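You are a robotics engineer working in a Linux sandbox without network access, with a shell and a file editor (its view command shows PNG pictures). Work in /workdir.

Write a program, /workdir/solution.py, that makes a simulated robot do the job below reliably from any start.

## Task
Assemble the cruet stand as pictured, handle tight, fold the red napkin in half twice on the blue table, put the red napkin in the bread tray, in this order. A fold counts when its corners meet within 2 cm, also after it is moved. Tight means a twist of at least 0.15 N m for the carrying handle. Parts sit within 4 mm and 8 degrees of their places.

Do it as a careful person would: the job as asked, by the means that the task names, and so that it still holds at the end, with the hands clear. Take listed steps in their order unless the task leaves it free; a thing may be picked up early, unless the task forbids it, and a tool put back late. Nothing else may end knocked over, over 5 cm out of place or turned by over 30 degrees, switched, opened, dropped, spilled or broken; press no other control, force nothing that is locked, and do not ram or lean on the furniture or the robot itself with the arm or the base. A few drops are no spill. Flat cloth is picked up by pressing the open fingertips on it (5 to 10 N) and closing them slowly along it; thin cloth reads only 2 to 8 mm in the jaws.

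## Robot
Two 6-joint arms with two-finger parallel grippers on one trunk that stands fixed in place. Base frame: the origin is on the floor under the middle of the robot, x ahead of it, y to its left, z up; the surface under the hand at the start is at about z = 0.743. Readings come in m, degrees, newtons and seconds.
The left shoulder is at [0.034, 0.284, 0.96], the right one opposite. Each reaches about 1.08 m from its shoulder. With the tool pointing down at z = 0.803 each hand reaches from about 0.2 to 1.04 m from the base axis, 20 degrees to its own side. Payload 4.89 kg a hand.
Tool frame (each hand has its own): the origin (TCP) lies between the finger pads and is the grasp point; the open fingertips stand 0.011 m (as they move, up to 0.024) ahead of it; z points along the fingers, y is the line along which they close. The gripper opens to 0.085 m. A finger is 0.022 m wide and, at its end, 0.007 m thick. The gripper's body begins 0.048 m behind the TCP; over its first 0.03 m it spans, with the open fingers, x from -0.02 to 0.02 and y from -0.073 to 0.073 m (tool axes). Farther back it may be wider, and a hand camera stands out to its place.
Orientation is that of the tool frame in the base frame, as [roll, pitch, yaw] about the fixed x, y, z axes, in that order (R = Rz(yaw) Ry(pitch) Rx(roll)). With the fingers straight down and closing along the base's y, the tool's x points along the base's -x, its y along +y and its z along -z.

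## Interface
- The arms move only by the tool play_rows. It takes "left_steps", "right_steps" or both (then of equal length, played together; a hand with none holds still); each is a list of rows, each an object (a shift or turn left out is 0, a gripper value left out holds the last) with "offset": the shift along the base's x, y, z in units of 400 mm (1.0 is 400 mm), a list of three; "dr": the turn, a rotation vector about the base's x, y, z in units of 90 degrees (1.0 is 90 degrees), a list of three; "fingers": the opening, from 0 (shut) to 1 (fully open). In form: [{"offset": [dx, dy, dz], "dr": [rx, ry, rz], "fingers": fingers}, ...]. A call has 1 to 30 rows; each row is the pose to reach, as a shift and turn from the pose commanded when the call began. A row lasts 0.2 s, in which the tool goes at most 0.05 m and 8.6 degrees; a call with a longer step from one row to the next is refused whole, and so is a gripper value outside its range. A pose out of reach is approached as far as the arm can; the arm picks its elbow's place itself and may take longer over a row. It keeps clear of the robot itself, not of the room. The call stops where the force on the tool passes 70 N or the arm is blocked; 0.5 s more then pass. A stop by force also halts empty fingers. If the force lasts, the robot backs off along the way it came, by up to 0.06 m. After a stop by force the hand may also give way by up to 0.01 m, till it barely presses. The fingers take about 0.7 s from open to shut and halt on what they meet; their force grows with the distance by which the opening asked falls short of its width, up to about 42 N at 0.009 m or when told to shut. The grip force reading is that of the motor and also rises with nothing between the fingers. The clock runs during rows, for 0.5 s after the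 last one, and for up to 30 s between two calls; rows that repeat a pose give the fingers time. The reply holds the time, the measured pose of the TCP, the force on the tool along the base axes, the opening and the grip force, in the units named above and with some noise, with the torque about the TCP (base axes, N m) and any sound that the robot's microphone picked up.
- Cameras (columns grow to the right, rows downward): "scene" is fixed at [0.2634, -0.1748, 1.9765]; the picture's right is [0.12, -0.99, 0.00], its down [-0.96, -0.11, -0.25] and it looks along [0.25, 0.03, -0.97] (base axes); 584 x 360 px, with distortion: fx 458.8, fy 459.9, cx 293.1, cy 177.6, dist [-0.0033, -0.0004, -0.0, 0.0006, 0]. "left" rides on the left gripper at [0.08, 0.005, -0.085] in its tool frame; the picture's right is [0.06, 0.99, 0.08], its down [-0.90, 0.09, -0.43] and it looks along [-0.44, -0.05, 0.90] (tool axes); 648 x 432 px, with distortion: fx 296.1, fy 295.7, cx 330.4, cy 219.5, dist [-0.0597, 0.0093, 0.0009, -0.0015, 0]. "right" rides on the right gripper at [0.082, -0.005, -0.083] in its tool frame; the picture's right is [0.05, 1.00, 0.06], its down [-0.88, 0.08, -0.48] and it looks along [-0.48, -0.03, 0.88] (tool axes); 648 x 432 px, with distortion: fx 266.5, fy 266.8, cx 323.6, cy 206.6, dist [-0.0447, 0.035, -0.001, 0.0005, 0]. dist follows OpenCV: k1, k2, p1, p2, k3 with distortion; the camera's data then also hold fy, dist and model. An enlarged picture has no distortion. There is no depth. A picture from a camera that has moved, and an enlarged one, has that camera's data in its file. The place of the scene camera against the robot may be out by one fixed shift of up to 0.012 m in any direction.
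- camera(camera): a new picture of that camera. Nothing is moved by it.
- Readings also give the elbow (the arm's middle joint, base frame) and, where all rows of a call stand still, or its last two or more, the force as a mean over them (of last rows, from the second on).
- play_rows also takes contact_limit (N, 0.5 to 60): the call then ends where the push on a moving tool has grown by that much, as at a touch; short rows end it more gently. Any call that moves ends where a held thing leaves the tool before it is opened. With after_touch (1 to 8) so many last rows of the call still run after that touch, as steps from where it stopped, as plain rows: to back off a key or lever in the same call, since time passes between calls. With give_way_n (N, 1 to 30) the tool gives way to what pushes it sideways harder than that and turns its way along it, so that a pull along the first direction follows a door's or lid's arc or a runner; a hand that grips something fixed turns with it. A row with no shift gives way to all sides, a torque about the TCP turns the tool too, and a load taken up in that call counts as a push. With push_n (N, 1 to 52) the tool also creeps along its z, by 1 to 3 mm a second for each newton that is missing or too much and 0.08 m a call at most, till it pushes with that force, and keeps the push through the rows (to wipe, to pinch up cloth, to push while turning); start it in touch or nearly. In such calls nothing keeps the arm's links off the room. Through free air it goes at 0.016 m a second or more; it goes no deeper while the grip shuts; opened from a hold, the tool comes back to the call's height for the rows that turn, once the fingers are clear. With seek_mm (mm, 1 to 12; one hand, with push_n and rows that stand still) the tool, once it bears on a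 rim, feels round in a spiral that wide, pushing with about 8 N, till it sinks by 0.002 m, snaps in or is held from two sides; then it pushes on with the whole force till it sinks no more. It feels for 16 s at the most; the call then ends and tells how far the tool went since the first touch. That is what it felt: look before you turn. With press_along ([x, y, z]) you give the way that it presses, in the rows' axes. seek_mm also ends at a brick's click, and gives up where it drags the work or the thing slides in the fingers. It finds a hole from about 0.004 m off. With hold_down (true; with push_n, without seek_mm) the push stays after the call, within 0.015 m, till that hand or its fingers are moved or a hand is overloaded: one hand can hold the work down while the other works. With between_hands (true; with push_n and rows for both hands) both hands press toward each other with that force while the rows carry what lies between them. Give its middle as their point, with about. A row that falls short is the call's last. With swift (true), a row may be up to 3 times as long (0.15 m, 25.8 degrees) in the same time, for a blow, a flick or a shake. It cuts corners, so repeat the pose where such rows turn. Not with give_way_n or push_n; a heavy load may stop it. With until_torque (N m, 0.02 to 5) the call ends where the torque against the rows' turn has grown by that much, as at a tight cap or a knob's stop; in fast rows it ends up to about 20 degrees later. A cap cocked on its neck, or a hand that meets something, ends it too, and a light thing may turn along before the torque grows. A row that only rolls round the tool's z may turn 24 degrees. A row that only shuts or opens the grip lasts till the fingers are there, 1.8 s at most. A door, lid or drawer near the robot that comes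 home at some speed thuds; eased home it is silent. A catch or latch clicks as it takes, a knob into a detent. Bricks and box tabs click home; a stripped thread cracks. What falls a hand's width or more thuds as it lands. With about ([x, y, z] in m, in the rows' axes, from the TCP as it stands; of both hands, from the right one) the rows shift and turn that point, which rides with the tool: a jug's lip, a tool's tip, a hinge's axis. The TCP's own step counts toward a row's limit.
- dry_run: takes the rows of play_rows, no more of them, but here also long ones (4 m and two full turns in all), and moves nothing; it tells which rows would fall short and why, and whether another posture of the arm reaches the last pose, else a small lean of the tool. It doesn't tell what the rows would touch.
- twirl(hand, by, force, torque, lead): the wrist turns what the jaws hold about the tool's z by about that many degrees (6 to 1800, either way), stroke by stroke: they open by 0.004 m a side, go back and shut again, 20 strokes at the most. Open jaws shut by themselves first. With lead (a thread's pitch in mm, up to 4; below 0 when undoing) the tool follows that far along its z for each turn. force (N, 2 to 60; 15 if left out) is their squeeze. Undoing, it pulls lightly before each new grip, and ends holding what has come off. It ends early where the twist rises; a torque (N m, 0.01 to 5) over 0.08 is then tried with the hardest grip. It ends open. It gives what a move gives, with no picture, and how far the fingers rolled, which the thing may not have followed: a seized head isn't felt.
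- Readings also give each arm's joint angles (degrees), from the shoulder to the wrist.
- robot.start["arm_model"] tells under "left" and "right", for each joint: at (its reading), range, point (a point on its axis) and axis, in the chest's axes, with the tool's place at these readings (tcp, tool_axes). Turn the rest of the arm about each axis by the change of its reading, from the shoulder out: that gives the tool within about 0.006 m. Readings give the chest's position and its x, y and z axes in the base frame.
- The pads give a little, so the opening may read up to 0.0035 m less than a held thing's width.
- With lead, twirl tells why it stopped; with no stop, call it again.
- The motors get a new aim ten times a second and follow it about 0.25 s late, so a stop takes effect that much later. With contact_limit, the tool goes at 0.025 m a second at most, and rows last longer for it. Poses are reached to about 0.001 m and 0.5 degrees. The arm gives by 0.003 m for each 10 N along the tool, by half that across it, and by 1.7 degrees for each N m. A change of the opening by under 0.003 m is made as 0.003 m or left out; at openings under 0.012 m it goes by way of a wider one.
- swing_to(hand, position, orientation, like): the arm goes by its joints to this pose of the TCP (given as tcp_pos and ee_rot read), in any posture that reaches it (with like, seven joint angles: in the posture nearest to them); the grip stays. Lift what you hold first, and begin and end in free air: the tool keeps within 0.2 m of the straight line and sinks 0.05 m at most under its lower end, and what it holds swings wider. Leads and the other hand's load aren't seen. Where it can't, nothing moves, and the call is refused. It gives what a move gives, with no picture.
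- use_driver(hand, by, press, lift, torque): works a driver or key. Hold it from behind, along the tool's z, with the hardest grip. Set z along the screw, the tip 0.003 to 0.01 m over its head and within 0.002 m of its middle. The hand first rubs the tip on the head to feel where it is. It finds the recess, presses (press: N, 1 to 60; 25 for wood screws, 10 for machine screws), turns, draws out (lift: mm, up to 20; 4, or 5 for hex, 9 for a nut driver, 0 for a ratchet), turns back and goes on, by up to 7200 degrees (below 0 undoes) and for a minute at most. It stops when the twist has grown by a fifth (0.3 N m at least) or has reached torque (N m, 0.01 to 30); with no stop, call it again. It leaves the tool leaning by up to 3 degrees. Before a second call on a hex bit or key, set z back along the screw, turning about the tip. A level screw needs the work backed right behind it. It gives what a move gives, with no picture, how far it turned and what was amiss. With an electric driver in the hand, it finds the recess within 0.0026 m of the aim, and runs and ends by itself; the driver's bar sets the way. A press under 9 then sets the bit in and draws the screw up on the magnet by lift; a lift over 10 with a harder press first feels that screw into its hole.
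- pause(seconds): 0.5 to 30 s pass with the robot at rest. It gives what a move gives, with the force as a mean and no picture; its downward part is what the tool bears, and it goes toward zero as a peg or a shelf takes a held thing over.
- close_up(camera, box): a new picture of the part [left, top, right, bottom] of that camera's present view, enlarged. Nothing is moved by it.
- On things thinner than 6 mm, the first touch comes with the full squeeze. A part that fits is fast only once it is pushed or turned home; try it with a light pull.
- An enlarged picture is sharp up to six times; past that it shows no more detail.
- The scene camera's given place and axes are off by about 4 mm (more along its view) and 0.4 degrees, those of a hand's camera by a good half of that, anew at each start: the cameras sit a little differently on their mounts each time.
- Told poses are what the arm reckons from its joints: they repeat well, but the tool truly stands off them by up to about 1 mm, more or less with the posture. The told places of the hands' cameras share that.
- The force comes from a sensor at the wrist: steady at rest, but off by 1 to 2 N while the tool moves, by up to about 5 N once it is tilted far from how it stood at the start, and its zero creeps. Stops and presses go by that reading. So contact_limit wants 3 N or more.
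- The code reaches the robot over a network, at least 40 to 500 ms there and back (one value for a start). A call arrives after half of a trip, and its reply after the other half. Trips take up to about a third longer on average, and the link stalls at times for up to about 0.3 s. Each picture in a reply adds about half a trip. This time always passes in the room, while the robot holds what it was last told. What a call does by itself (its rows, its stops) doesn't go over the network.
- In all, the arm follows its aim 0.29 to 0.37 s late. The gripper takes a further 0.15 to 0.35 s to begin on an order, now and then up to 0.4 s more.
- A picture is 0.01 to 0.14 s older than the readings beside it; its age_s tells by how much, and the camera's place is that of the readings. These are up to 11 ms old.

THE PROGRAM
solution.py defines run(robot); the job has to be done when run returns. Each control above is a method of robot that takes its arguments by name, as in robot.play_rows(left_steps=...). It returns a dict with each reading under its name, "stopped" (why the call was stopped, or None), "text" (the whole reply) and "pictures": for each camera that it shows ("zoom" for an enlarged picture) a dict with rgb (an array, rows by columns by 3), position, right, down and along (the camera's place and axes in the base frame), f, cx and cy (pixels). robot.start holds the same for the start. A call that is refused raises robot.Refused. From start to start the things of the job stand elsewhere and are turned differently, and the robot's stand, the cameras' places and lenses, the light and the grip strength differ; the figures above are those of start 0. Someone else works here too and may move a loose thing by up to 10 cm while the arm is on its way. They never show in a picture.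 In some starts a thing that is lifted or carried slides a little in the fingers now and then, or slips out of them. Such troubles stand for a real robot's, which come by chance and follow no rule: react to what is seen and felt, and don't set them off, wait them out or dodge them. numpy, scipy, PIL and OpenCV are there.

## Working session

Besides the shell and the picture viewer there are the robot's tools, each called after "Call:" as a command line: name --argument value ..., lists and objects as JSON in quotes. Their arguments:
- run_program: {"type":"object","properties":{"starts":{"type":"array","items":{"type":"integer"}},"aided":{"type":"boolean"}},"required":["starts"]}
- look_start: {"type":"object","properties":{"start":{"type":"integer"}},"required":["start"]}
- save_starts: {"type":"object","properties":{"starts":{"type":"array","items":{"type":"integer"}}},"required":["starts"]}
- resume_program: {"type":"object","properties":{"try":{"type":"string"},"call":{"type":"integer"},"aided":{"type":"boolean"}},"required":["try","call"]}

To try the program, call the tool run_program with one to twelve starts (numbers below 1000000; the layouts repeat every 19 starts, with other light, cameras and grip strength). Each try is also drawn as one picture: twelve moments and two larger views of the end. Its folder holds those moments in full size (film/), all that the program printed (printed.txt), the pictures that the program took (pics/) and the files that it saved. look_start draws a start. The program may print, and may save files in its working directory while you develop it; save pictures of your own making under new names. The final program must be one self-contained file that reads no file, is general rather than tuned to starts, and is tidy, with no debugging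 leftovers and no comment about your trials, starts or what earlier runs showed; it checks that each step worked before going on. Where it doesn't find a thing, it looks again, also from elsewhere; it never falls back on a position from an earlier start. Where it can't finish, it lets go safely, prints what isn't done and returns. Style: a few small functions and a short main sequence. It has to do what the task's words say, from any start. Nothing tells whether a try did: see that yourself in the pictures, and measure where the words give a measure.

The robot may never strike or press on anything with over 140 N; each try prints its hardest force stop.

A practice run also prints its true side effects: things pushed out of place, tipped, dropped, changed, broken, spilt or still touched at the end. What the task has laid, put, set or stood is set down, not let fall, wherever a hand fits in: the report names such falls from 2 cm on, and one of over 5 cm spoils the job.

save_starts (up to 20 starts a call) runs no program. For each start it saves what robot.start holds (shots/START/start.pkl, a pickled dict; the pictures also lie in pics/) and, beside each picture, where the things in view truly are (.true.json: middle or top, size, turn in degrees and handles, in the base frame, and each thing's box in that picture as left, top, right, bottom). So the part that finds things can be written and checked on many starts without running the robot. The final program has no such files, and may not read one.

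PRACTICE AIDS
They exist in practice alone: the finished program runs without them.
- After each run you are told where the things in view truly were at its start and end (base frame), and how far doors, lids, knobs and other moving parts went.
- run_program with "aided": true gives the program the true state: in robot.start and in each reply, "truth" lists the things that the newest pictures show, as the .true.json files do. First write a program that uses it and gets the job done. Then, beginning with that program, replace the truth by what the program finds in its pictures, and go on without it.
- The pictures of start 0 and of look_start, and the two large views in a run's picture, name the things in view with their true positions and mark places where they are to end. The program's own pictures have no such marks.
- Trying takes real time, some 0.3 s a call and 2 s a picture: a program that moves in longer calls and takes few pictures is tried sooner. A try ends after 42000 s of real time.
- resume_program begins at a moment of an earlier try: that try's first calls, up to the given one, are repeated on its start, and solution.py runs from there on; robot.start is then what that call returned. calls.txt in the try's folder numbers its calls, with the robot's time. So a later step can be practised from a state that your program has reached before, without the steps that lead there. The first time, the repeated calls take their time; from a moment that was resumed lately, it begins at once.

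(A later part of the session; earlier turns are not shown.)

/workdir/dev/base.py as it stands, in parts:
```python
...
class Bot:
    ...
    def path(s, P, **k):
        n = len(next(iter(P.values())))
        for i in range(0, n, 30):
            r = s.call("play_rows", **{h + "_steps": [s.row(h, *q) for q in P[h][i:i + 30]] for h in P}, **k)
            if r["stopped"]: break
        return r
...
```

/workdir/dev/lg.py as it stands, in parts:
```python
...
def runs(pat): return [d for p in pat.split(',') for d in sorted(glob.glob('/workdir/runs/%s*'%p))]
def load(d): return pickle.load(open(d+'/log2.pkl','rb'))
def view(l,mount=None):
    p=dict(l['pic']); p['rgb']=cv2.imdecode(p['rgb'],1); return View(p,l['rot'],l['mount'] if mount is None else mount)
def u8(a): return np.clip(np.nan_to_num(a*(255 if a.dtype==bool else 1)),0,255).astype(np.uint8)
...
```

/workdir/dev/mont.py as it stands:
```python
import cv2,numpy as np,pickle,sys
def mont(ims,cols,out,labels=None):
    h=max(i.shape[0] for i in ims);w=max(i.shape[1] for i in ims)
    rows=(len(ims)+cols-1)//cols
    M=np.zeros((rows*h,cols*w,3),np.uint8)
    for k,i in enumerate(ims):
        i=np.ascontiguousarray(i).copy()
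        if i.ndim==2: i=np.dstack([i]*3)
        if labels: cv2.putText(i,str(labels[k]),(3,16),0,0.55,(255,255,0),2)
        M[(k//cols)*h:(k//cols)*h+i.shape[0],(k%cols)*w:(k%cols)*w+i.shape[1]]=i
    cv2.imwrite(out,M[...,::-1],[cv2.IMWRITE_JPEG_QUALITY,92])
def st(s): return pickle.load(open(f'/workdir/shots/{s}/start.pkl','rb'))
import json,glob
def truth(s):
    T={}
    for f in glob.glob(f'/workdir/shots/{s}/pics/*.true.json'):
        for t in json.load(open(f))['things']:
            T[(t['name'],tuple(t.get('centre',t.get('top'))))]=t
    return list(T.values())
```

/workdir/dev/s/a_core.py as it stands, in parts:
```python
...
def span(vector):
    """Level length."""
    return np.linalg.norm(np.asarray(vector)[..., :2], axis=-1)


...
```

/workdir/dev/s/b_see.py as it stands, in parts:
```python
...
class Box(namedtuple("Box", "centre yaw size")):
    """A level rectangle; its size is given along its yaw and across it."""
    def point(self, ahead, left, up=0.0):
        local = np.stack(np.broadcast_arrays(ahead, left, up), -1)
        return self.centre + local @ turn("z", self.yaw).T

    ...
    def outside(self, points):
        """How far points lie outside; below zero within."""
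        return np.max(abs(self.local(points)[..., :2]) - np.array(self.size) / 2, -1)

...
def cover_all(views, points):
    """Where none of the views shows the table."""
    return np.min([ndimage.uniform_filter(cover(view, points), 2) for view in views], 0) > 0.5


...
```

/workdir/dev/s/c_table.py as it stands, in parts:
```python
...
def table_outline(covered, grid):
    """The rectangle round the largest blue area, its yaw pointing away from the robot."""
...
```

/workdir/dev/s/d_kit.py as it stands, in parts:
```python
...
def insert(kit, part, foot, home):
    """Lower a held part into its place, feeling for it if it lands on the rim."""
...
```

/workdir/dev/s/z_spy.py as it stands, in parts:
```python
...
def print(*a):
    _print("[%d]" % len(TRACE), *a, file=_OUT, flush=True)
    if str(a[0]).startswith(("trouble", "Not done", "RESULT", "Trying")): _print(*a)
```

```bash
cd /workdir && cat dev/s/d_kit.py dev/s/x_main.py dev/s/z_spy.py dev/lg.py dev/tr.py
```

```text
# ---------------------------------------------------------------- the cruet stand

# At the kit's nominal size: a part's widest radius and the height of that rim, its height,
# where the fingertips end on it, its width there, and the heights of its foot over the
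# table where it enters its place and where it is home.
Shape = namedtuple("Shape", "radius rim height tips width entry home")
SHAPES = {
    "cruet": Shape(0.0228, 0.060, 0.096, 0.077, 0.0238, 0.026, 0.010),
    "handle": Shape(0.0133, 0.118, 0.1275, 0.096, 0.0262, 0.038, 0.029),
    "pot": Shape(0.0165, 0.040, 0.053, 0.026, 0.033, 0.026, 0.010),
    "cork": Shape(0.0103, 0.022, 0.023, 0.014, 0.0206, 0.106, 0.094),
}
STAND_SIZE, STAND_TOP = np.array([0.132, 0.160]), 0.026
SOCKETS = {"cruet": (0.0317, 0.0437, 0.0242), "pot": (-0.0369, 0.0437, 0.0172)}
MOUTH = 0.00685
RED_LIMIT = {"cruet": 0.1, "pot": 0.55}
NAMES = {"cruet": ("oil cruet", "vinegar cruet"), "pot": ("salt pot", "paprika pot")}
HAND = "left"
Part = namedtuple("Part", "name shape foot")


def ring(centre, radius):
    return centre + radius * towards(np.arange(0, 360, 15))[None]


def redness(view, centre, radius):
    colours = log_colour(view, ring(centre, radius))[0]
    return np.median(np.nan_to_num(colours[:, 0] - colours[:, 1]))


def hand_points(width):
    """Points on the underside of the hand and its camera, in the tool frame."""
    def plate(x, y, z):
        size = (x[1] - x[0], y[1] - y[0])
        xs, ys = (np.linspace(*ends, int(side / 0.012) + 2) for ends, side in zip((x, y), size))
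        return np.stack(np.meshgrid(xs, np.r_[ys, -ys], z), -1).reshape(-1, 3)

    half = width / 2
    return np.vstack([plate((-0.011, 0.011), (half, half + 0.008), [0.024]),
                      plate((-0.014, 0.014), (half, half + 0.017), [-0.014]),
                      plate((-0.02, 0.02), (half, half + 0.03), [-0.03]),
                      plate((-0.02, 0.02), (0, 0.068), [-0.05]),
                      plate((0.04, 0.115), (0, 0.03), [-0.062]),
                      0.038 * towards(np.arange(0, 360, 20)) - 0.078 * UP])


class Kit:
    """What is known of the stand and its parts."""

    def __init__(self, rig, table, napkin):
        self.rig, self.table, self.napkin = rig, table, napkin
        self.z = table.centre[2]
        self.corner = Box(table.point(*table.size * [-0.5, 0.5]), table.yaw, None)
        self.stand = self.scale = self.leaflet = None
        self.sockets, self.loose, self.fitted = {"handle": (0, 0)}, [], []

    def shape(self, kind):
        return Shape(*self.scale * np.array(SHAPES[kind]))

    def place(self, name, height):
        """The point of a part's place at a height over the table."""
        return at_height(self.stand.point(*self.sockets[name][:2]), self.z + height)

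    def survey(self, shift=0.0):
        """Look over the table's left half and find the leaflet, the stand and the loose parts."""
        spots = ((0.08, 0.36), (0.08, 0.17), (0.08, 0), (0.3, 0), (0.3, 0.15), (0.28, 0.33))
        views = [look_down(self.rig, HAND, self.corner.point(ahead + shift, -right - shift), 0.35)
                 for ahead, right in spots]
        grid = Box(self.corner.point(0.25, -0.28, 0.012), self.table.yaw, (0.7, 0.76)).grid()
        covered = cover_all(views, grid)
        ahead, left, _ = np.moveaxis(self.corner.local(grid), -1, 0)
        open_rows = covered[:, abs(left[0] + 0.26) < 0.16].mean(1) < 0.85
        self.leaflet = ahead[open_rows & (ahead[:, 0] < 0.52), 0].max()
        free = (self.napkin.outside(grid) > 0.008) & (self.table.outside(grid) < 0)
        free &= (ahead < self.leaflet + 0.03) & (left > self.corner.local(self.napkin.centre)[1])
        size = STAND_SIZE * (self.scale or 0.97)
        self.measure_stand(find_box(covered, free & (ahead < self.leaflet), grid, size,
                                    range(-90, 90, 6)))
        small = covered & ~ndimage.grey_opening(covered, 33)
        depth = ndimage.distance_transform_edt(small & free & (self.stand.outside(grid) > 0.004))
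        self.loose = []
        for _ in range(14):
            if depth.max() * CELL < 0.005:
                break
            spot = grid[np.unravel_index(depth.argmax(), depth.shape)]
            depth[span(grid - spot) < 0.02] = 0
            part = self.examine(spot)
            if part and all(span(part.foot - other.foot) > 0.015 for other in self.loose):
                self.loose.append(part)
                depth[span(grid - part.foot) < part.shape.radius + 0.008] = 0

    def measure_stand(self, rough):
        """Fit the stand's outline from above; reads its sockets' colours the first time."""
        top = at_height(rough.centre, self.z + STAND_TOP * (self.scale or 1))
        view = look_down(self.rig, HAND, top, 0.3, 0.13)
        stand, share = fit_box(view, rough._replace(centre=top), 0.018, 0.0004)
        scale = stand.size[0] / STAND_SIZE[0]
        require(share > 0.4 and abs(scale - (self.scale or 1)) < (0.02 if self.scale else 0.13),
                "the cruet stand is not found")
        if self.stand is None:
            self.scale, self.stand = scale, self.read_sockets(view, stand, scale)
        self.stand = stand._replace(yaw=self.stand.yaw + wrap(stand.yaw - self.stand.yaw, 180))

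    def read_sockets(self, view, stand, scale):
        """Turn the stand's frame to its large sockets, and note which colour is where."""
        def rims(box, kind):
            ahead, left, radius = scale * np.array(SOCKETS[kind])
            return [(ahead, side * left, radius) for side in (1, -1)]

        stand = max(stand, stand._replace(yaw=stand.yaw + 180), key=lambda box: sum(
            fit_circle(view, box.point(*rim[:2]), rim[2], 0.002)[1]
            for kind in SOCKETS for rim in rims(box, kind)))
        for kind, names in NAMES.items():
            self.sockets.update(zip(names, sorted(rims(stand, kind), key=lambda rim: redness(
                view, stand.point(*rim[:2], -0.015), 0.006))))
        return stand

    def find_mouth(self, view, point, reach):
        """The dark opening of a cruet within its coloured lip, and how surely it shows."""
        centre, share = fit_circle(view, point, MOUTH * self.scale, reach)
        hole, lip = (ring(centre, MOUTH * self.scale * factor) for factor in (0.6, 1.35))
        dark = np.median(log_colour(view, hole).max(-1) - log_colour(view, lip).max(-1)) < -0.2
        return centre, share * dark * (np.median(cover(view, lip)) > 0.5)

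    def identify(self, view, spot, reach=0.018):
        """The upright part that a view from above shows with its foot near a spot, if any."""
        fits = {kind: fit_circle(view, spot + self.shape(kind).rim * UP, self.shape(kind).radius, reach)
                for kind in ("handle", "pot", "cork")}
        fits["cruet"] = self.find_mouth(view, spot + self.shape("cruet").height * UP, reach)
        name = kind = "cruet" if fits["cruet"][1] > 0.55 else max(fits, key=lambda k: fits[k][1])
        (centre, share), shape = fits[kind], self.shape(kind)
        if kind in NAMES:
            name = NAMES[kind][int(redness(view, centre, 0.68 * shape.radius) > RED_LIMIT[kind])]
        return Part(name, shape, at_height(centre, spot[2])) if share > 0.55 else None

    def examine(self, spot, yaw=0.0):
        view = look_down(self.rig, HAND, at_height(spot, self.z + 0.05), 0.27, 0.05, yaw, -10)
        return self.identify(view, at_height(spot, self.z))

    def clearance(self, points, without=None):
        """How far these points stay from what stands on and beside the table."""
        height = points[:, 2] - self.z
        ahead, left, _ = self.corner.local(points).T
        gaps = [np.maximum(self.stand.outside(points), height - STAND_TOP * self.scale + 0.012),
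                np.maximum(self.leaflet - ahead, 0.5 * height - 0.86 * (ahead - self.leaflet) - 0.01),
                np.maximum(0.04 - left, height - 0.06), np.maximum(0.08 - left, height - 0.14)]
        parts = [part for part in self.loose if part is not without]
        parts += [Part(name, shape, self.place(name, shape.home)) for name, shape in self.fitted]
        for _, shape, foot in parts:
            for radius, top in ((shape.radius, shape.rim + 0.012), (shape.width / 2, shape.height)):
                gaps.append(np.maximum(span(points - foot) - radius,
                                       points[:, 2] - foot[2] - min(top, shape.height)))
        return np.min(gaps)


def grasp_pose(foot, shape, yaw, lean):
    """The pose in which the hand holds a part whose foot is at this place."""
    return tips_at(foot + shape.tips * UP, tool(yaw, lean))


def plan_grasp(kit, part, home):
    """Poses to take a part and to leave it at its home, with the most room round the hand."""
    points = hand_points(part.shape.width + 0.014)

    def rate(pose, hand):
        if not within_reach(HAND, pose._replace(pos=pose.pos + 0.045 * UP)):
            return -1
        return min(kit.clearance(pose.pos + hand @ pose.rot.T, part), 0.015)

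    best, yaws = (-np.inf,), np.arange(-170, 180, 10)
    for lean in (0, 12, 24, -12):
        takes, leaves = ([grasp_pose(foot, part.shape, yaw, lean) for yaw in yaws]
                         for foot in (part.foot, home))
        first = np.array([rate(pose, points) for pose in takes])[:, None]
        second = np.array([rate(pose, points[points[:, 2] < 0] if part.name == "cork" else points)
                           for pose in leaves])
        score = (first + second + np.minimum(first, second) - 2e-4 * abs(lean)
                 - 1e-5 * (abs(yaws - yaws[:, None]) + 0.3 * abs(yaws)))
        i, j = np.unravel_index(score.argmax(), score.shape)
        if score[i, j] > best[0]:
            best = score[i, j], takes[i], leaves[j]
            note = (part.name, lean, yaws[i], yaws[j], first[i], second[j])  # DEV
    print(note)  # DEV
    return best[1:]


def locate(kit, name):
    """A fresh look at a loose part."""
    known = [part for part in kit.loose if part.name == name]
    require(known, f"the {name} is not found")
    part = kit.examine(known[0].foot)
    require(part and part.name == name, f"the {name} is no longer where it was")
    kit.loose = [part if other is known[0] else other for other in kit.loose]
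    return part


def raised(pose, by, width=None):
    return Pose(pose.pos + by * UP, pose.rot, width)


def holds(rig, part):
    return abs(rig.width(HAND) + 0.0015 - part.shape.width) < 0.005


def take(kit, part, pose):
    """Grip a standing part; gives its foot in the tool frame."""
    rig, shape = kit.rig, part.shape
    over = shape.height - shape.tips + 0.008
    rig.go(HAND, raised(pose, max(0.18 - shape.tips, over), shape.width + 0.014))
    require(rig.go(HAND, raised(pose, over)) and rig.go(HAND, pose, contact_limit=5),
            f"the way to the {part.name} is blocked")
    now = rig.pose(HAND)
    rig.grip([HAND], shape.width + 0.006, shape.width + 0.001, shape.width - 0.004, 0)
    require(holds(rig, part), f"the {part.name} is not in the fingers")
    return (part.foot - now.pos) @ now.rot * [1, 0, 1]


def carry(kit, part, start, end):
    """Bring a held part from one pose to another, as low as the things between them allow."""
    between, _ = blend(HAND, start, end)
    load = (ring(part.foot, part.shape.radius)[0] - start.pos) @ start.rot
    points = np.r_[hand_points(part.shape.width), load]
    way = [between(share) for share in np.linspace(0, 1, 25)]
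    for z in max(start.pos[2] + 0.04, end.pos[2]) + np.arange(0, 0.2, 0.01):
        if kit.clearance(np.vstack([at_height(p.pos, z) + points @ p.rot.T for p in way]), part) > 0.01:
            break
    print("carry", z - start.pos[2])  # DEV
    kit.rig.go(HAND, *(Pose(at_height(p.pos, z), p.rot) for p in (start, end)), step=0.025)
    require(holds(kit.rig, part) and kit.rig.go(HAND, end), f"the {part.name} did not reach its place")


def aim(rig, foot, target):
    """Shift the hand till the held foot is at the target."""
    now = rig.pose(HAND)
    return rig.shift(HAND, target - now.pos - now.rot @ foot, contact_limit=5, step=0.004)


def insert(kit, part, foot, home):
    """Lower a held part into its place, feeling for it if it lands on the rim."""
    rig, depth = kit.rig, part.shape.entry - part.shape.home

    def short():
        now = rig.pose(HAND)
        return (now.pos + now.rot @ foot - home)[2]

    aim(rig, foot, home + (depth + 0.004) * UP)
    aim(rig, foot, home)
    print("short", short(), rig.state["left_contact_force"], rig.state["stopped"])  # DEV
    if short() > depth - 0.003:
        rig.call("play_rows", left_steps=[{}] * 5, push_n=10, seek_mm=5)
        print("seek", short(), rig.state["left_contact_force"], rig.state["stopped"])  # DEV
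    rig.call("play_rows", left_steps=[{}] * 8, push_n=25 if part.name == "cork" else 8)
    print("pushed", short(), rig.state["left_contact_force"], rig.state["stopped"])  # DEV
    return short() < depth - 0.004


def screw_tight(rig, shape):
    """Turn the handle in long strokes, bearing down so that the stand stays put."""
    for _ in range(8):
        now = rig.pose(HAND)
        rows = [{"dr": [0, 0, -i * 10 / 90]} for i in range(1, 31)
                if posture(HAND, now)[0] + 10 * i < 150]
        reply = rig.call("play_rows", left_steps=rows or [{}], push_n=18, until_torque=0.22)
        print("stroke", len(rows), reply["left_tcp_pos"], reply["left_moment"], reply["stopped"])  # DEV
        if abs(reply["left_moment"][2]) > 0.22 and reply["stopped"]:
            return
        rig.grip([HAND], shape.width + 0.014)
        back = turn("z", posture(HAND, now)[0] + 155) @ now.rot
        rig.go(HAND, Pose(now.pos, back))
        rig.go(HAND, Pose(now.pos, back))
        rig.grip([HAND], shape.width + 0.003, 0)
    raise Failed("the handle does not get tight")


def release(rig, shape):
    rig.grip([HAND], shape.width + 0.002, shape.width + 0.012)
    rig.shift(HAND, (shape.height - shape.tips + 0.012) * UP, step=0.015)


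def press_cork(rig, top):
    """Press on a cork with the shut fingertips."""
    rot = rig.pose(HAND).rot
    rig.grip([HAND], 0)
    rig.go(HAND, tips_at(top + 0.008 * UP, rot), contact_limit=5)
    rig.call("play_rows", left_steps=[{}] * 5, push_n=10)
    print("cork", rig.pose(HAND).pos[2] - 0.024 - top[2])  # DEV
    rig.call("play_rows", left_steps=[{}] * 10, push_n=52)
    print("cork", rig.pose(HAND).pos[2] - 0.024 - top[2], rig.state["left_contact_force"])  # DEV
    rig.shift(HAND, 0.02 * UP, step=0.01)


def fit_part(kit, name, socket):
    """Take a part and put it home."""
    rig = kit.rig
    kit.measure_stand(kit.stand)
    home = kit.place(socket, kit.shape(name.split()[-1]).home)
    if name == "cork":
        mouth = kit.place(socket, kit.shape("cork").entry)
        mouth, share = fit_circle(look_down(rig, HAND, mouth, 0.22, 0.04), mouth, MOUTH * kit.scale, 0.005)
        require(share > 0.6, f"the {socket}'s mouth is not found")
        home = at_height(mouth, home[2])
    part = locate(kit, name)
    start, end = plan_grasp(kit, part, home)
    foot = take(kit, part, start)
    carry(kit, part, start, raised(end, part.shape.entry - part.shape.home + 0.02))
    rig.look(HAND, at_height(home, kit.z + part.shape.entry + 0.02), 0.06)  # DEV
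    require(insert(kit, part, foot, home), f"the {name} does not go in")
    if name == "handle":
        screw_tight(rig, part.shape)
    release(rig, part.shape)
    if name == "cork":
        press_cork(rig, home + part.shape.height * UP)
    kit.loose = [other for other in kit.loose if other is not part]
    kit.fitted.append((socket, part.shape))


def assemble(kit):
    kit.survey()
    print([(p.name, p.foot) for p in kit.loose], kit.stand, kit.leaflet)  # DEV
    steps = [(name, name) for name in ("handle", *NAMES["cruet"], *NAMES["pot"])]
    for name, socket in steps + [("cork", cruet) for cruet in NAMES["cruet"]]:
        for attempt in range(3):
            try:
                fit_part(kit, name, socket)
                break
            except Failed as trouble:
                print("trouble:", trouble, kit.rig.state["t"], kit.rig.state["stopped"])
                require(attempt < 2, str(trouble))
                kit.rig.grip([HAND], 0.045)
                kit.survey(0.02 * attempt)


def run(robot):
    rig = Rig(robot)
    try:
        table, napkin = find_table(rig)
        kit = Kit(rig, table, napkin)
        assemble(kit)
        kit.measure_stand(kit.stand)
    except Failed as trouble:
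        print("Not done:", trouble)


# ---- development only
import pickle, sys, traceback
np.set_printoptions(precision=4, suppress=True, linewidth=200, legacy='1.25')
LOG = []; TR = {}; TRACE = []
_call = Rig.call; _look = Rig.look
def _who():
    f = sys._getframe(2); n = []
    while f and f.f_code.co_name not in ("run", "<module>"): n.append(f.f_code.co_name); f = f.f_back
    return "/".join(x for x in n[::-1] if not x.startswith(("<", "_")) and x not in ("go", "move", "look", "call", "shift"))
def _note(r):
    new = {}
    for t in r.get("truth") or []: new.setdefault(t["name"], []).append({k: v for k, v in t.items() if k != "box"})
    TR.update(new)
def _c(self, name, **k):
    r = _call(self, name, **k); _note(r)
    extra = [l[:300] for l in r["text"].split("\n") if l and not l.startswith(("left_", "right_", "chest", "t:", "left joints", "right joints", "picture"))]
    TRACE.append(dict(name=name, who=_who(), opts={a: b for a, b in k.items() if not a.endswith("_steps")}, hands=[a[:-6] for a in k if a.endswith("_steps")], extra=extra, truth=dict(TR), state={a: b for a, b in self.state.items() if a not in ("pictures", "truth", "text", "arm_model")}))
    return r
def _l(self, hand, *a, **k):
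    v = _look(self, hand, *a, **k); p = dict(v.picture); p["rgb"] = cv2.imencode(".png", p["rgb"])[1]
    LOG.append(dict(tag=getattr(self, "tag", "") or _who(), cam=hand, pic=p, rot=v.rot, pos=self.pose(hand).pos, mount=self.mount[hand].copy(), truth=dict(TR), call=len(TRACE), args=a))
    return v
Rig.call = _c; Rig.look = _l
_run = run
def run(robot):
    _note(robot.start)
    try: _run(robot)
    finally: pickle.dump(dict(log=LOG, trace=TRACE), open("log2.pkl", "wb"))

_OUT = open("out.txt", "w"); _print = print
def print(*a):
    _print("[%d]" % len(TRACE), *a, file=_OUT, flush=True)
    if str(a[0]).startswith(("trouble", "Not done", "RESULT", "Trying")): _print(*a)
import sys;sys.path.insert(0,'/workdir/dev');sys.path.insert(0,'/workdir/dev/s')
from mont import *
np.set_printoptions(precision=4, suppress=True, linewidth=200, legacy='1.25')
for _f in sorted(glob.glob('/workdir/dev/s/[a-w]_*.py')): exec(compile(open(_f).read(),_f,'exec'))
def runs(pat): return [d for p in pat.split(',') for d in sorted(glob.glob('/workdir/runs/%s*'%p))]
def load(d): return pickle.load(open(d+'/log2.pkl','rb'))
def view(l,mount=None):
    p=dict(l['pic']); p['rgb']=cv2.imdecode(p['rgb'],1); return View(p,l['rot'],l['mount'] if mount is None else mount)
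def u8(a): return np.clip(np.nan_to_num(a*(255 if a.dtype==bool else 1)),0,255).astype(np.uint8)
def rs(a,s): return cv2.resize(u8(a),None,fx=s,fy=s,interpolation=cv2.INTER_AREA)
def fit(a,n): return rs(a,n/max(a.shape[:2]))
if __name__=='__main__':
    ims=[];lab=[]
    for d in runs(sys.argv[1]):
        for i,l in enumerate(load(d)['log']):
            tag=l['tag']
            if eval(sys.argv[4]): ims.append(fit(view(l).picture['rgb'],int(sys.argv[3]))); lab.append('%s:%d'%(d.split('start')[-1],i))
    mont(ims,int(sys.argv[2]),'/workdir/v/a.jpg',lab)
from lg import *
d=runs(sys.argv[1])[0]; T=load(d)['trace']; names=sys.argv[4].split(',') if len(sys.argv)>4 else []
for i in range(int(sys.argv[2]),min(len(T),int(sys.argv[3]))+1):
    t=T[i-1]; s=t['state']
    if t['name'] in ('camera','close_up') and not names: continue
    o=[]
    for h in t['hands']: o+=[h[0],s[h+'_tcp_pos'],np.round(s[h+'_contact_force']).astype(int),s[h+'_gripper_width']]
    print(i,s['t'],t['who'].split('/')[-1],*o,(s['stopped'] or '')[:70],[e[:110] for e in t['extra'] if not e.startswith('stopped')] if t['hands'] else '',*[(x['centre'],x['tilt']) for n in names for k in t['truth'] if n in k for x in t['truth'][k]])
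```

```bash
cd /workdir && ls runs | tail -30; ls shots | head -40; for d in runs/026*; do echo $d; cat $d/out.txt | cut -c1-600 | head -8; done; python - <<'E'
import sys; sys.path.insert(0,'dev')
from lg import *
d=runs('026')[0]; L=load(d)
t=L['trace'][-1]['truth']
for k,v in t.items(): print(k,[{a:b for a,b in x.items() if a!='name'} for x in v])
E
```

```text
018_start2
019_start12
019_start2
019_start4
019_start5
019_start6
019_start9
020_start2
021_start7
022_start12
022_start2
022_start5
022_start9
023_start5
024_start12
024_start2
024_start5
024_start9
025_start20
025_start22
025_start27
025_start30
025_start32
025_start35
025_start36
025_start37
026_start38
026_start40
026_start44
026_start56
0
1
10
100
11
12
13
14
15
16
17
18
19
2
24
3
4
43
5
6
62
7
8
81
9
runs/026_start38
[57] [('vinegar cruet', array([0.5215, 0.0639, 0.7428])), ('oil cruet', array([0.5168, 0.2381, 0.7428])), ('paprika pot', array([0.7451, 0.2571, 0.7428])), ('cork', array([0.5494, 0.1434, 0.7428])), ('cork', array([0.6021, 0.0986, 0.7428])), ('handle', array([0.6848, 0.2552, 0.7428]))] Box(centre=array([0.7244, 0.13  , 0.7688]), yaw=0.8334793016529222, size=array([0.1287, 0.156 ])) 0.4140000000000005
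[61] ('handle', 0, 0, 0, array([0.015]), 0.015)
[65] carry 0.05703969315711144
[70] short 0.0001327636503196672 [1.1, 0.5, -0.5] None
[71] pushed -0.00036723634968038876 [-1.4, 1.3, 8.2] None
[72] stroke 16 [0.725, 0.1299, 0.8879] [-0.03, 0.17, 0.03] None
[77] stroke 30 [0.7239, 0.1295, 0.8879] [-0.03, 0.25, 0.03] None
[82] stroke 30 [0.7237, 0.1292, 0.8884] [-0.31, 0.15, 0.03] None
runs/026_start40
[61] [('vinegar cruet', array([0.4895, 0.5116, 0.7498])), ('oil cruet', array([0.7056, 0.5212, 0.7498])), ('paprika pot', array([0.549 , 0.2833, 0.7498])), ('salt pot', array([0.5656, 0.4275, 0.7498])), ('cork', array([0.4885, 0.2649, 0.7498])), ('cork', array([0.5631, 0.5239, 0.7498])), ('handle', array([0.6322, 0.5308, 0.7498]))] Box(centre=array([0.6874, 0.3709, 0.7758]), yaw=7.454328133585458, size=array([0.1343, 0.1628])) 0.41600000000000037
[65] ('handle', 0, 0, 0, array([0.015]), 0.015)
[69] carry 0.058670125914045745
[74] short 8.303500392869978e-05 [0.7, 0.0, -0.7] None
[75] pushed -0.00021746941017042332 [1.8, -0.7, 6.6] None
[76] stroke 14 [0.6867, 0.369, 0.8999] [0.09, 0.18, 0.03] None
[81] stroke 30 [0.688, 0.3703, 0.9008] [0.04, 0.26, 0.03] None
[86] stroke 30 [0.6879, 0.3703, 0.9019] [0.05, 0.13, 0.04] None
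runs/026_start44
[63] [('cork', array([0.6042, 0.1932, 0.7376])), ('cork', array([0.648 , 0.3316, 0.7376])), ('handle', array([0.8268, 0.3527, 0.7376]))] Box(centre=array([0.7995, 0.1496, 0.7636]), yaw=-91.38290118457742, size=array([0.1164, 0.1411])) 0.4060000000000005
[67] ('handle', 0, 0, 0, array([0.015]), 0.015)
[71] trouble: the handle is not in the fingers 97.9 None
[109] trouble: the handle is no longer where it was 136.6 None
[150] ('handle', 0, 0, 0, array([0.015]), 0.015)
[154] trouble: the handle is not in the fingers 186.6 None
[154] Not done: the handle is not in the fingers
runs/026_start56
cruet stand [{'centre': [0.727, 0.129, 0.761], 'size': [0.156, 0.128, 0.037], 'yaw': -74.0, 'tilt': 0, 'foot_top_z': [0.743, 0.78]}]
oil cruet [{'centre': [0.518, 0.238, 0.79], 'size': [0.046, 0.046, 0.093], 'yaw': -88.0, 'tilt': 0, 'foot_top_z': [0.743, 0.836]}]
vinegar cruet [{'centre': [0.522, 0.064, 0.79], 'size': [0.046, 0.046, 0.093], 'yaw': -60.0, 'tilt': 0, 'foot_top_z': [0.743, 0.836]}]
salt pot [{'centre': [0.473, 0.335, 0.769], 'size': [0.032, 0.032, 0.052], 'yaw': -161.0, 'tilt': 0, 'foot_top_z': [0.743, 0.795]}]
paprika pot [{'centre': [0.745, 0.257, 0.769], 'size': [0.032, 0.032, 0.052], 'yaw': -8.0, 'tilt': 0, 'foot_top_z': [0.743, 0.795]}]
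cork stopper [{'centre': [0.603, 0.098, 0.754], 'size': [0.02, 0.02, 0.022], 'yaw': -31.0, 'tilt': 0, 'foot_top_z': [0.743, 0.765]}, {'centre': [0.55, 0.143, 0.754], 'size': [0.02, 0.02, 0.022], 'yaw': 101.0, 'tilt': 0, 'foot_top_z': [0.743, 0.765]}]
carrying handle [{'centre': [0.727, 0.129, 0.831], 'size': [0.026, 0.026, 0.124], 'yaw': 50.0, 'tilt': 0, 'foot_top_z': [0.768, 0.893]}]
red napkin [{'centre': [0.599, -0.171, 0.744], 'corners': [[0.443, 0.006, 0.744], [0.425, -0.316, 0.744], [0.747, -0.342, 0.744], [0.765, -0.019, 0.744]], 'top_z': 0.746, 'own_corners': [[0.443, 0.006, 0.744], [0.425, -0.316, 0.744], [0.747, -0.342, 0.744], [0.765, -0.019, 0.744]], 'lies_open': 1.0}]
blue table [{'top': [0.711, -0.152, 0.743], 'size': [1.01, 0.595], 'yaw': -93.0}]
bread tray inside [{'top': [0.647, -0.499, 0.748], 'size': [0.226, 0.226], 'yaw': -109.0}]
bread tray [{'centre': [0.647, -0.499, 0.756], 'size': [0.242, 0.242, 0.026], 'yaw': -109.0, 'tilt': 0, 'foot_top_z': [0.743, 0.769]}]
red tape gun [{'centre': [0.634, 0.469, 0.772], 'size': [0.307, 0.125, 0.058], 'yaw': 8.0, 'tilt': 0, 'foot_top_z': [0.743, 0.801], 'handles': [[0.544, 0.439, 0.772]]}]
cruet leaflet [{'centre': [0.928, 0.116, 0.874], 'size': [0.414, 0.19, 0.261], 'yaw': -93.0, 'tilt': 0, 'foot_top_z': [0.743, 1.004]}]
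tumbler [{'centre': [0.793, 0.557, 0.789], 'size': [0.08, 0.078, 0.092], 'yaw': -8.0, 'tilt': 0, 'foot_top_z': [0.743, 0.835]}]
address book [{'centre': [0.925, 0.452, 0.749], 'size': [0.103, 0.147, 0.011], 'yaw': -110.0, 'tilt': 0, 'foot_top_z': [0.743, 0.754]}]
brown carton right bottom flap [{'centre': [0.564, 0.722, 0.747], 'handles': [[0.536, 0.748, 0.747]], 'moves': 'turns', 'axis': [0.07, 1.0, -0.03], 'pivot': [0.602, 0.719, 0.747], 'now': -0.0, 'shut_open': [90.0, 0.0]}]
brown carton back bottom flap [{'centre': [0.563, 0.753, 0.754], 'handles': [[0.53, 0.721, 0.754]], 'moves': 'turns', 'axis': [-0.07, -1.0, 0.0], 'pivot': [0.601, 0.75, 0.754], 'now': 0.0, 'shut_open': [90.0, 0.0]}]
brown carton right wall [{'centre': [0.649, 0.716, 0.747], 'moves': 'turns', 'axis': [-1.0, 0.07, 0.0], 'pivot': [0.654, 0.791, 0.746], 'now': 2.0, 'shut_open': [90.0, 0.0]}]
```

View /workdir/start0/pics/000_left.png

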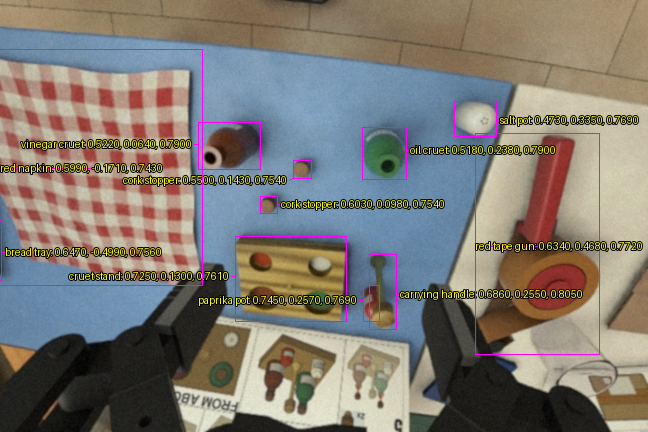

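```bash
cd /workdir && python dev/lg.py 026_start44,026_start38 4 400 "('measure_stand' in tag and i<25) or (tag.endswith('survey/look_down') and i in (15,16,18))" && cat dev/t3.py dev/t4.py | head -80; cat dev/mont.py
```

```text
from lg import *
import lg,time
M=pickle.load(open('dev/mounts.pkl','rb'))
for d in runs('025'):
    L=load(d)['log']; T=L[-1]['truth']; z0=T['blue table'][0]['top'][2]; m=M[d,'left']
    V=[view(l) for l in L if l['tag']=='wide']+[view(l) for l in L[:2]]
    g=Box(np.array([0.72,0,z0]),0,(1.0,1.7)).grid(); cov=cover_all(V,g); tb=table_outline(cov,g)
    nap=find_box(cov,tb.outside(g)<-0.1,g,[NAPKIN]*2,range(-44,45,4))
    S=[view(l,m) for l in L if l['tag']=='survey']; tops=[l for l in L if l['tag'].startswith('top')]; extra=[]
    def ld(rig,h,p,height,radius=None,*a):
        if radius is None: return S.pop(0)
        l=min(tops,key=lambda l:span(l['args'][0]-p)); extra.append(int(1000*span(l['args'][0]-p))); return view(l,m)
    lg.look_down=ld; k=Kit(None,tb,nap); t0=time.time(); k.survey()
    print(d[-2:],round(k.leaflet,3),round(k.stand.yaw),extra,[(p.name[:4],round(1000*min(span(p.foot-t["centre"]) for n in T if p.name in n for t in T[n]),1)) for p in k.loose],[np.sign(v[1]) for v in k.sockets.values()],round(time.time()-t0,1))
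from lg import *
M=pickle.load(open('dev/mounts.pkl','rb')); R={}
for d in runs('025'):
    L=load(d)['log']; T=L[-1]['truth']; z0=T['blue table'][0]['top'][2]; m=M[d,'left']; s=T['cruet stand'][0]['size'][0]/0.16
    for l in L:
        if l['tag'].startswith('top') and 'stand' not in l['tag']:
            v=view(l,m); o=[]
            for k,S in SHAPES.items():
                c,sh=fit_circle(v,at_height(l['args'][0],z0+S.rim*s),S.radius*s,0.016); o.append(int(sh*100))
                if k in l['tag']: rd=redness(v,c,0.8*S.radius*s)
            R.setdefault(l['tag'],[]).append(o+[int(rd*100)])
for k,v in R.items(): print(k,np.min(v,0),np.max(v,0))
import cv2,numpy as np,pickle,sys
def mont(ims,cols,out,labels=None):
    h=max(i.shape[0] for i in ims);w=max(i.shape[1] for i in ims)
    rows=(len(ims)+cols-1)//cols
    M=np.zeros((rows*h,cols*w,3),np.uint8)
    for k,i in enumerate(ims):
        i=np.ascontiguousarray(i).copy()
        if i.ndim==2: i=np.dstack([i]*3)
        if labels: cv2.putText(i,str(labels[k]),(3,16),0,0.55,(255,255,0),2)
        M[(k//cols)*h:(k//cols)*h+i.shape[0],(k%cols)*w:(k%cols)*w+i.shape[1]]=i
    cv2.imwrite(out,M[...,::-1],[cv2.IMWRITE_JPEG_QUALITY,92])
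def st(s): return pickle.load(open(f'/workdir/shots/{s}/start.pkl','rb'))
import json,glob
def truth(s):
    T={}
    for f in glob.glob(f'/workdir/shots/{s}/pics/*.true.json'):
        for t in json.load(open(f))['things']:
            T[(t['name'],tuple(t.get('centre',t.get('top'))))]=t
    return list(T.values())
```

View /workdir/v/a.jpg

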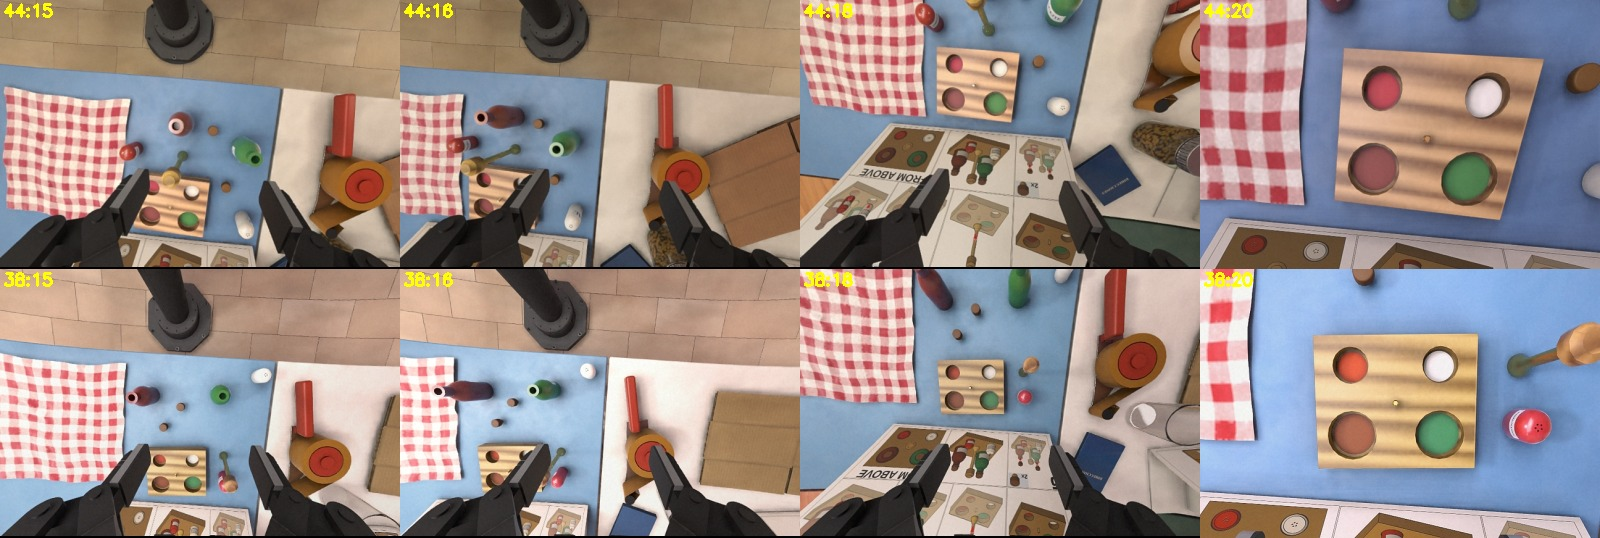

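```bash
cd /workdir && cat > dev/t5.py <<'E'
from lg import *
import lg,time
ims=[];lab=[]
M=pickle.load(open('dev/mounts.pkl','rb'))
for d in runs('026,025'):
    L=load(d)['log']; T=L[-1]['truth']; z0=T['blue table'][0]['top'][2]
    old='025' in d
    V=[view(l) for l in L[:6]] if not old else [view(l) for l in L if l['tag']=='wide']+[view(l) for l in L[:2]]
    g=Box(np.array([0.72,0,z0]),0,(1.0,1.7)).grid(); cov=cover_all(V,g); tb=table_outline(cov,g)
    S=[view(l,M[d,'left'] if old else None) for l in L if l['tag'].endswith(('survey/look_down','survey'))][:6]
    corner=Box(tb.point(*tb.size*[-0.5,0.5]),tb.yaw,None)
    grid=Box(corner.point(0.25,-0.28,0.012),tb.yaw,(0.7,0.76)).grid()
    c=cover_all(S,grid); im=np.dstack([u8(c)]*3)
    im[abs(tb.outside(grid))<0.001]=(255,0,0)
    for n in T:
        if any(k in n for k in ('cruet','pot','cork','handle')) and 'leaf' not in n:
            for t in T[n]: im[span(grid-t['centre'])<0.004]=(0,200,0)
    ims.append(im); lab.append(d[-2:])
mont(ims,4,'v/a.jpg',lab)
E
python dev/t5.py
```

```text
(no output)
```

View /workdir/v/a.jpg

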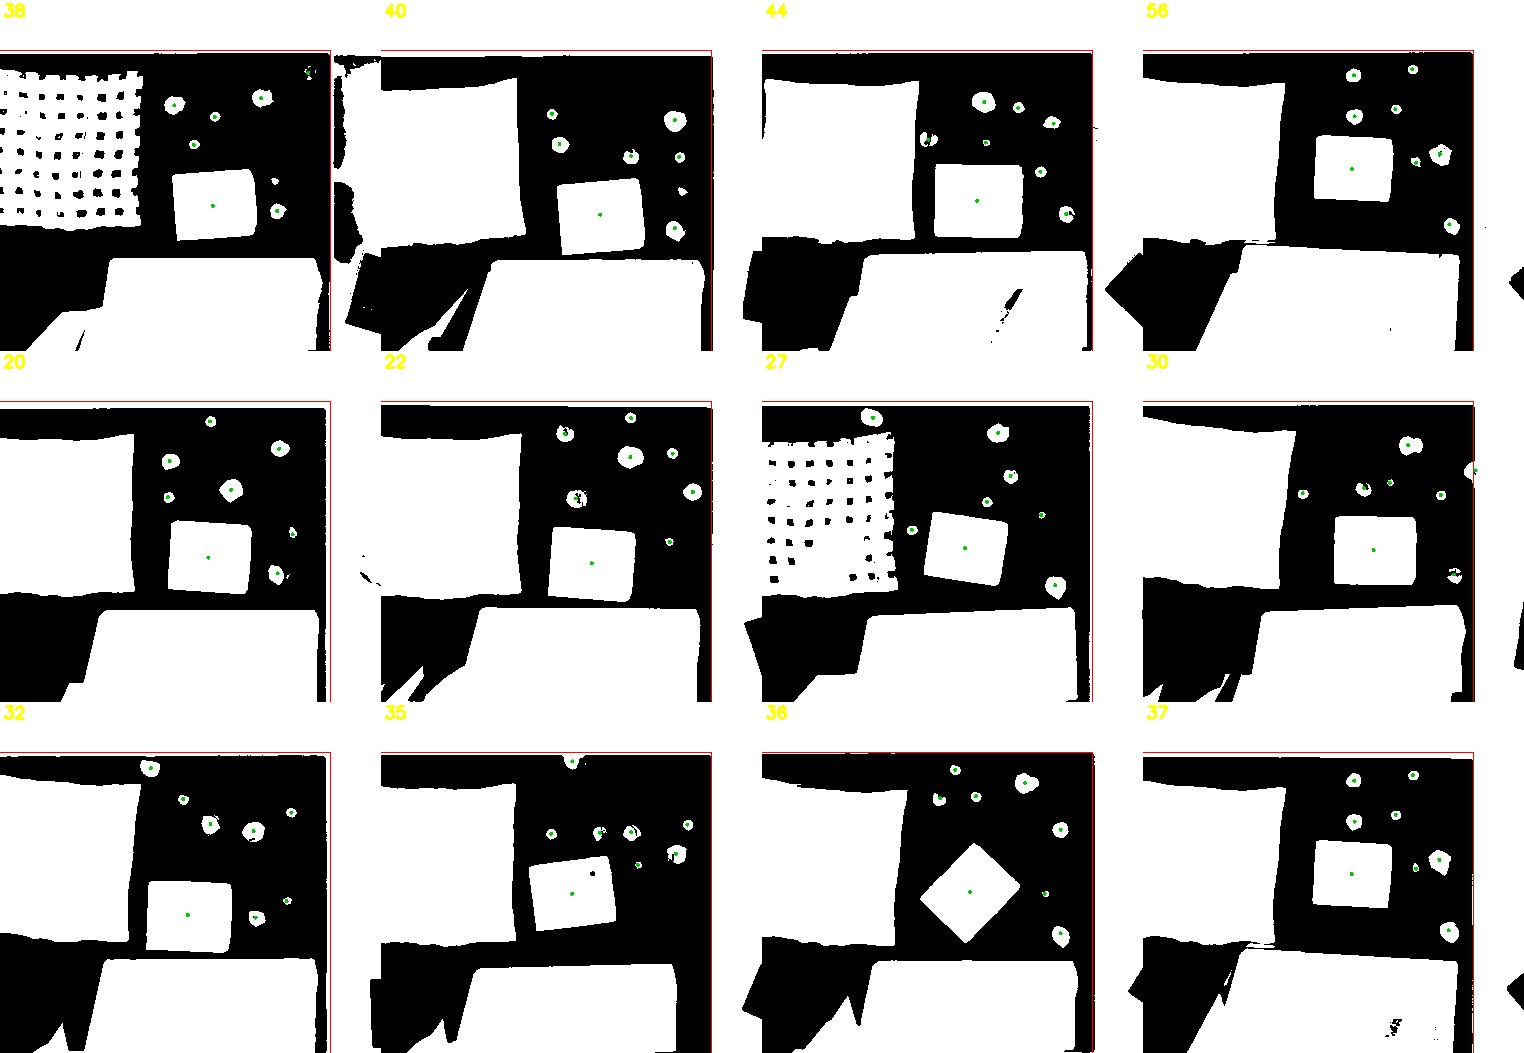

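```bash
cd /workdir && cat > dev/t6.py <<'E'
from lg import *
M=pickle.load(open('dev/mounts.pkl','rb'))
for d in runs('026,025'):
    L=load(d)['log']
    S=[view(l) for l in L if l['tag'].endswith(('survey/look_down','survey'))][:6]
    o=[]
    for v in S:
        small = cv2.resize(v.picture["rgb"], (108, 72), interpolation=cv2.INTER_AREA)
        lit = np.log(small[small[..., 2] > 45] + 10.0)
        b = 2 * lit[:, 2] - lit[:, 0] - lit[:, 1]
        o.append('%d/%d/%d/%d'%tuple(100*np.quantile(b,[0.7,0.875,0.95,0.99])))
    print(d[-2:],*o)
E
python dev/t6.py
```

```text
38 13/47/51/54 -8/41/48/51 -6/38/44/51 -12/43/46/80 10/47/52/92 43/50/53/88
40 54/66/69/74 -6/61/66/71 -11/59/63/69 -4/62/65/96 52/66/69/103 60/68/70/97
44 -10/49/53/57 -22/45/52/55 -26/42/47/53 -24/41/47/70 -20/48/53/72 -2/50/54/57
56 27/60/63/66 -1/57/62/65 -16/53/57/62 -15/49/55/92 -13/53/61/88 1/61/64/69
20 74/82/85/90 70/79/84/86 49/75/79/85 0/38/77/121 0/72/83/119 3/80/85/89
22 66/77/80/84 48/72/79/82 19/68/73/80 -7/66/71/97 -6/74/79/104 51/79/82/89
27 33/42/46/50 -10/40/45/48 -33/35/41/53 -33/36/41/86 -3/40/45/88 35/43/46/69
30 60/72/76/99 1/66/74/77 2/63/67/73 0/63/67/97 2/68/74/98 60/72/77/101
32 29/88/94/98 7/84/90/93 0/80/85/91 2/80/85/104 4/84/90/99 76/90/96/100
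35 35/40/42/45 33/40/42/44 30/37/40/64 -18/35/39/80 -7/39/42/83 33/42/44/78
36 30/62/65/68 -4/59/64/66 -4/53/58/63 -8/53/58/77 0/60/64/80 52/64/66/80
37 67/83/86/90 21/76/82/85 11/76/81/106 3/14/78/130 5/77/87/129 19/86/89/93
```

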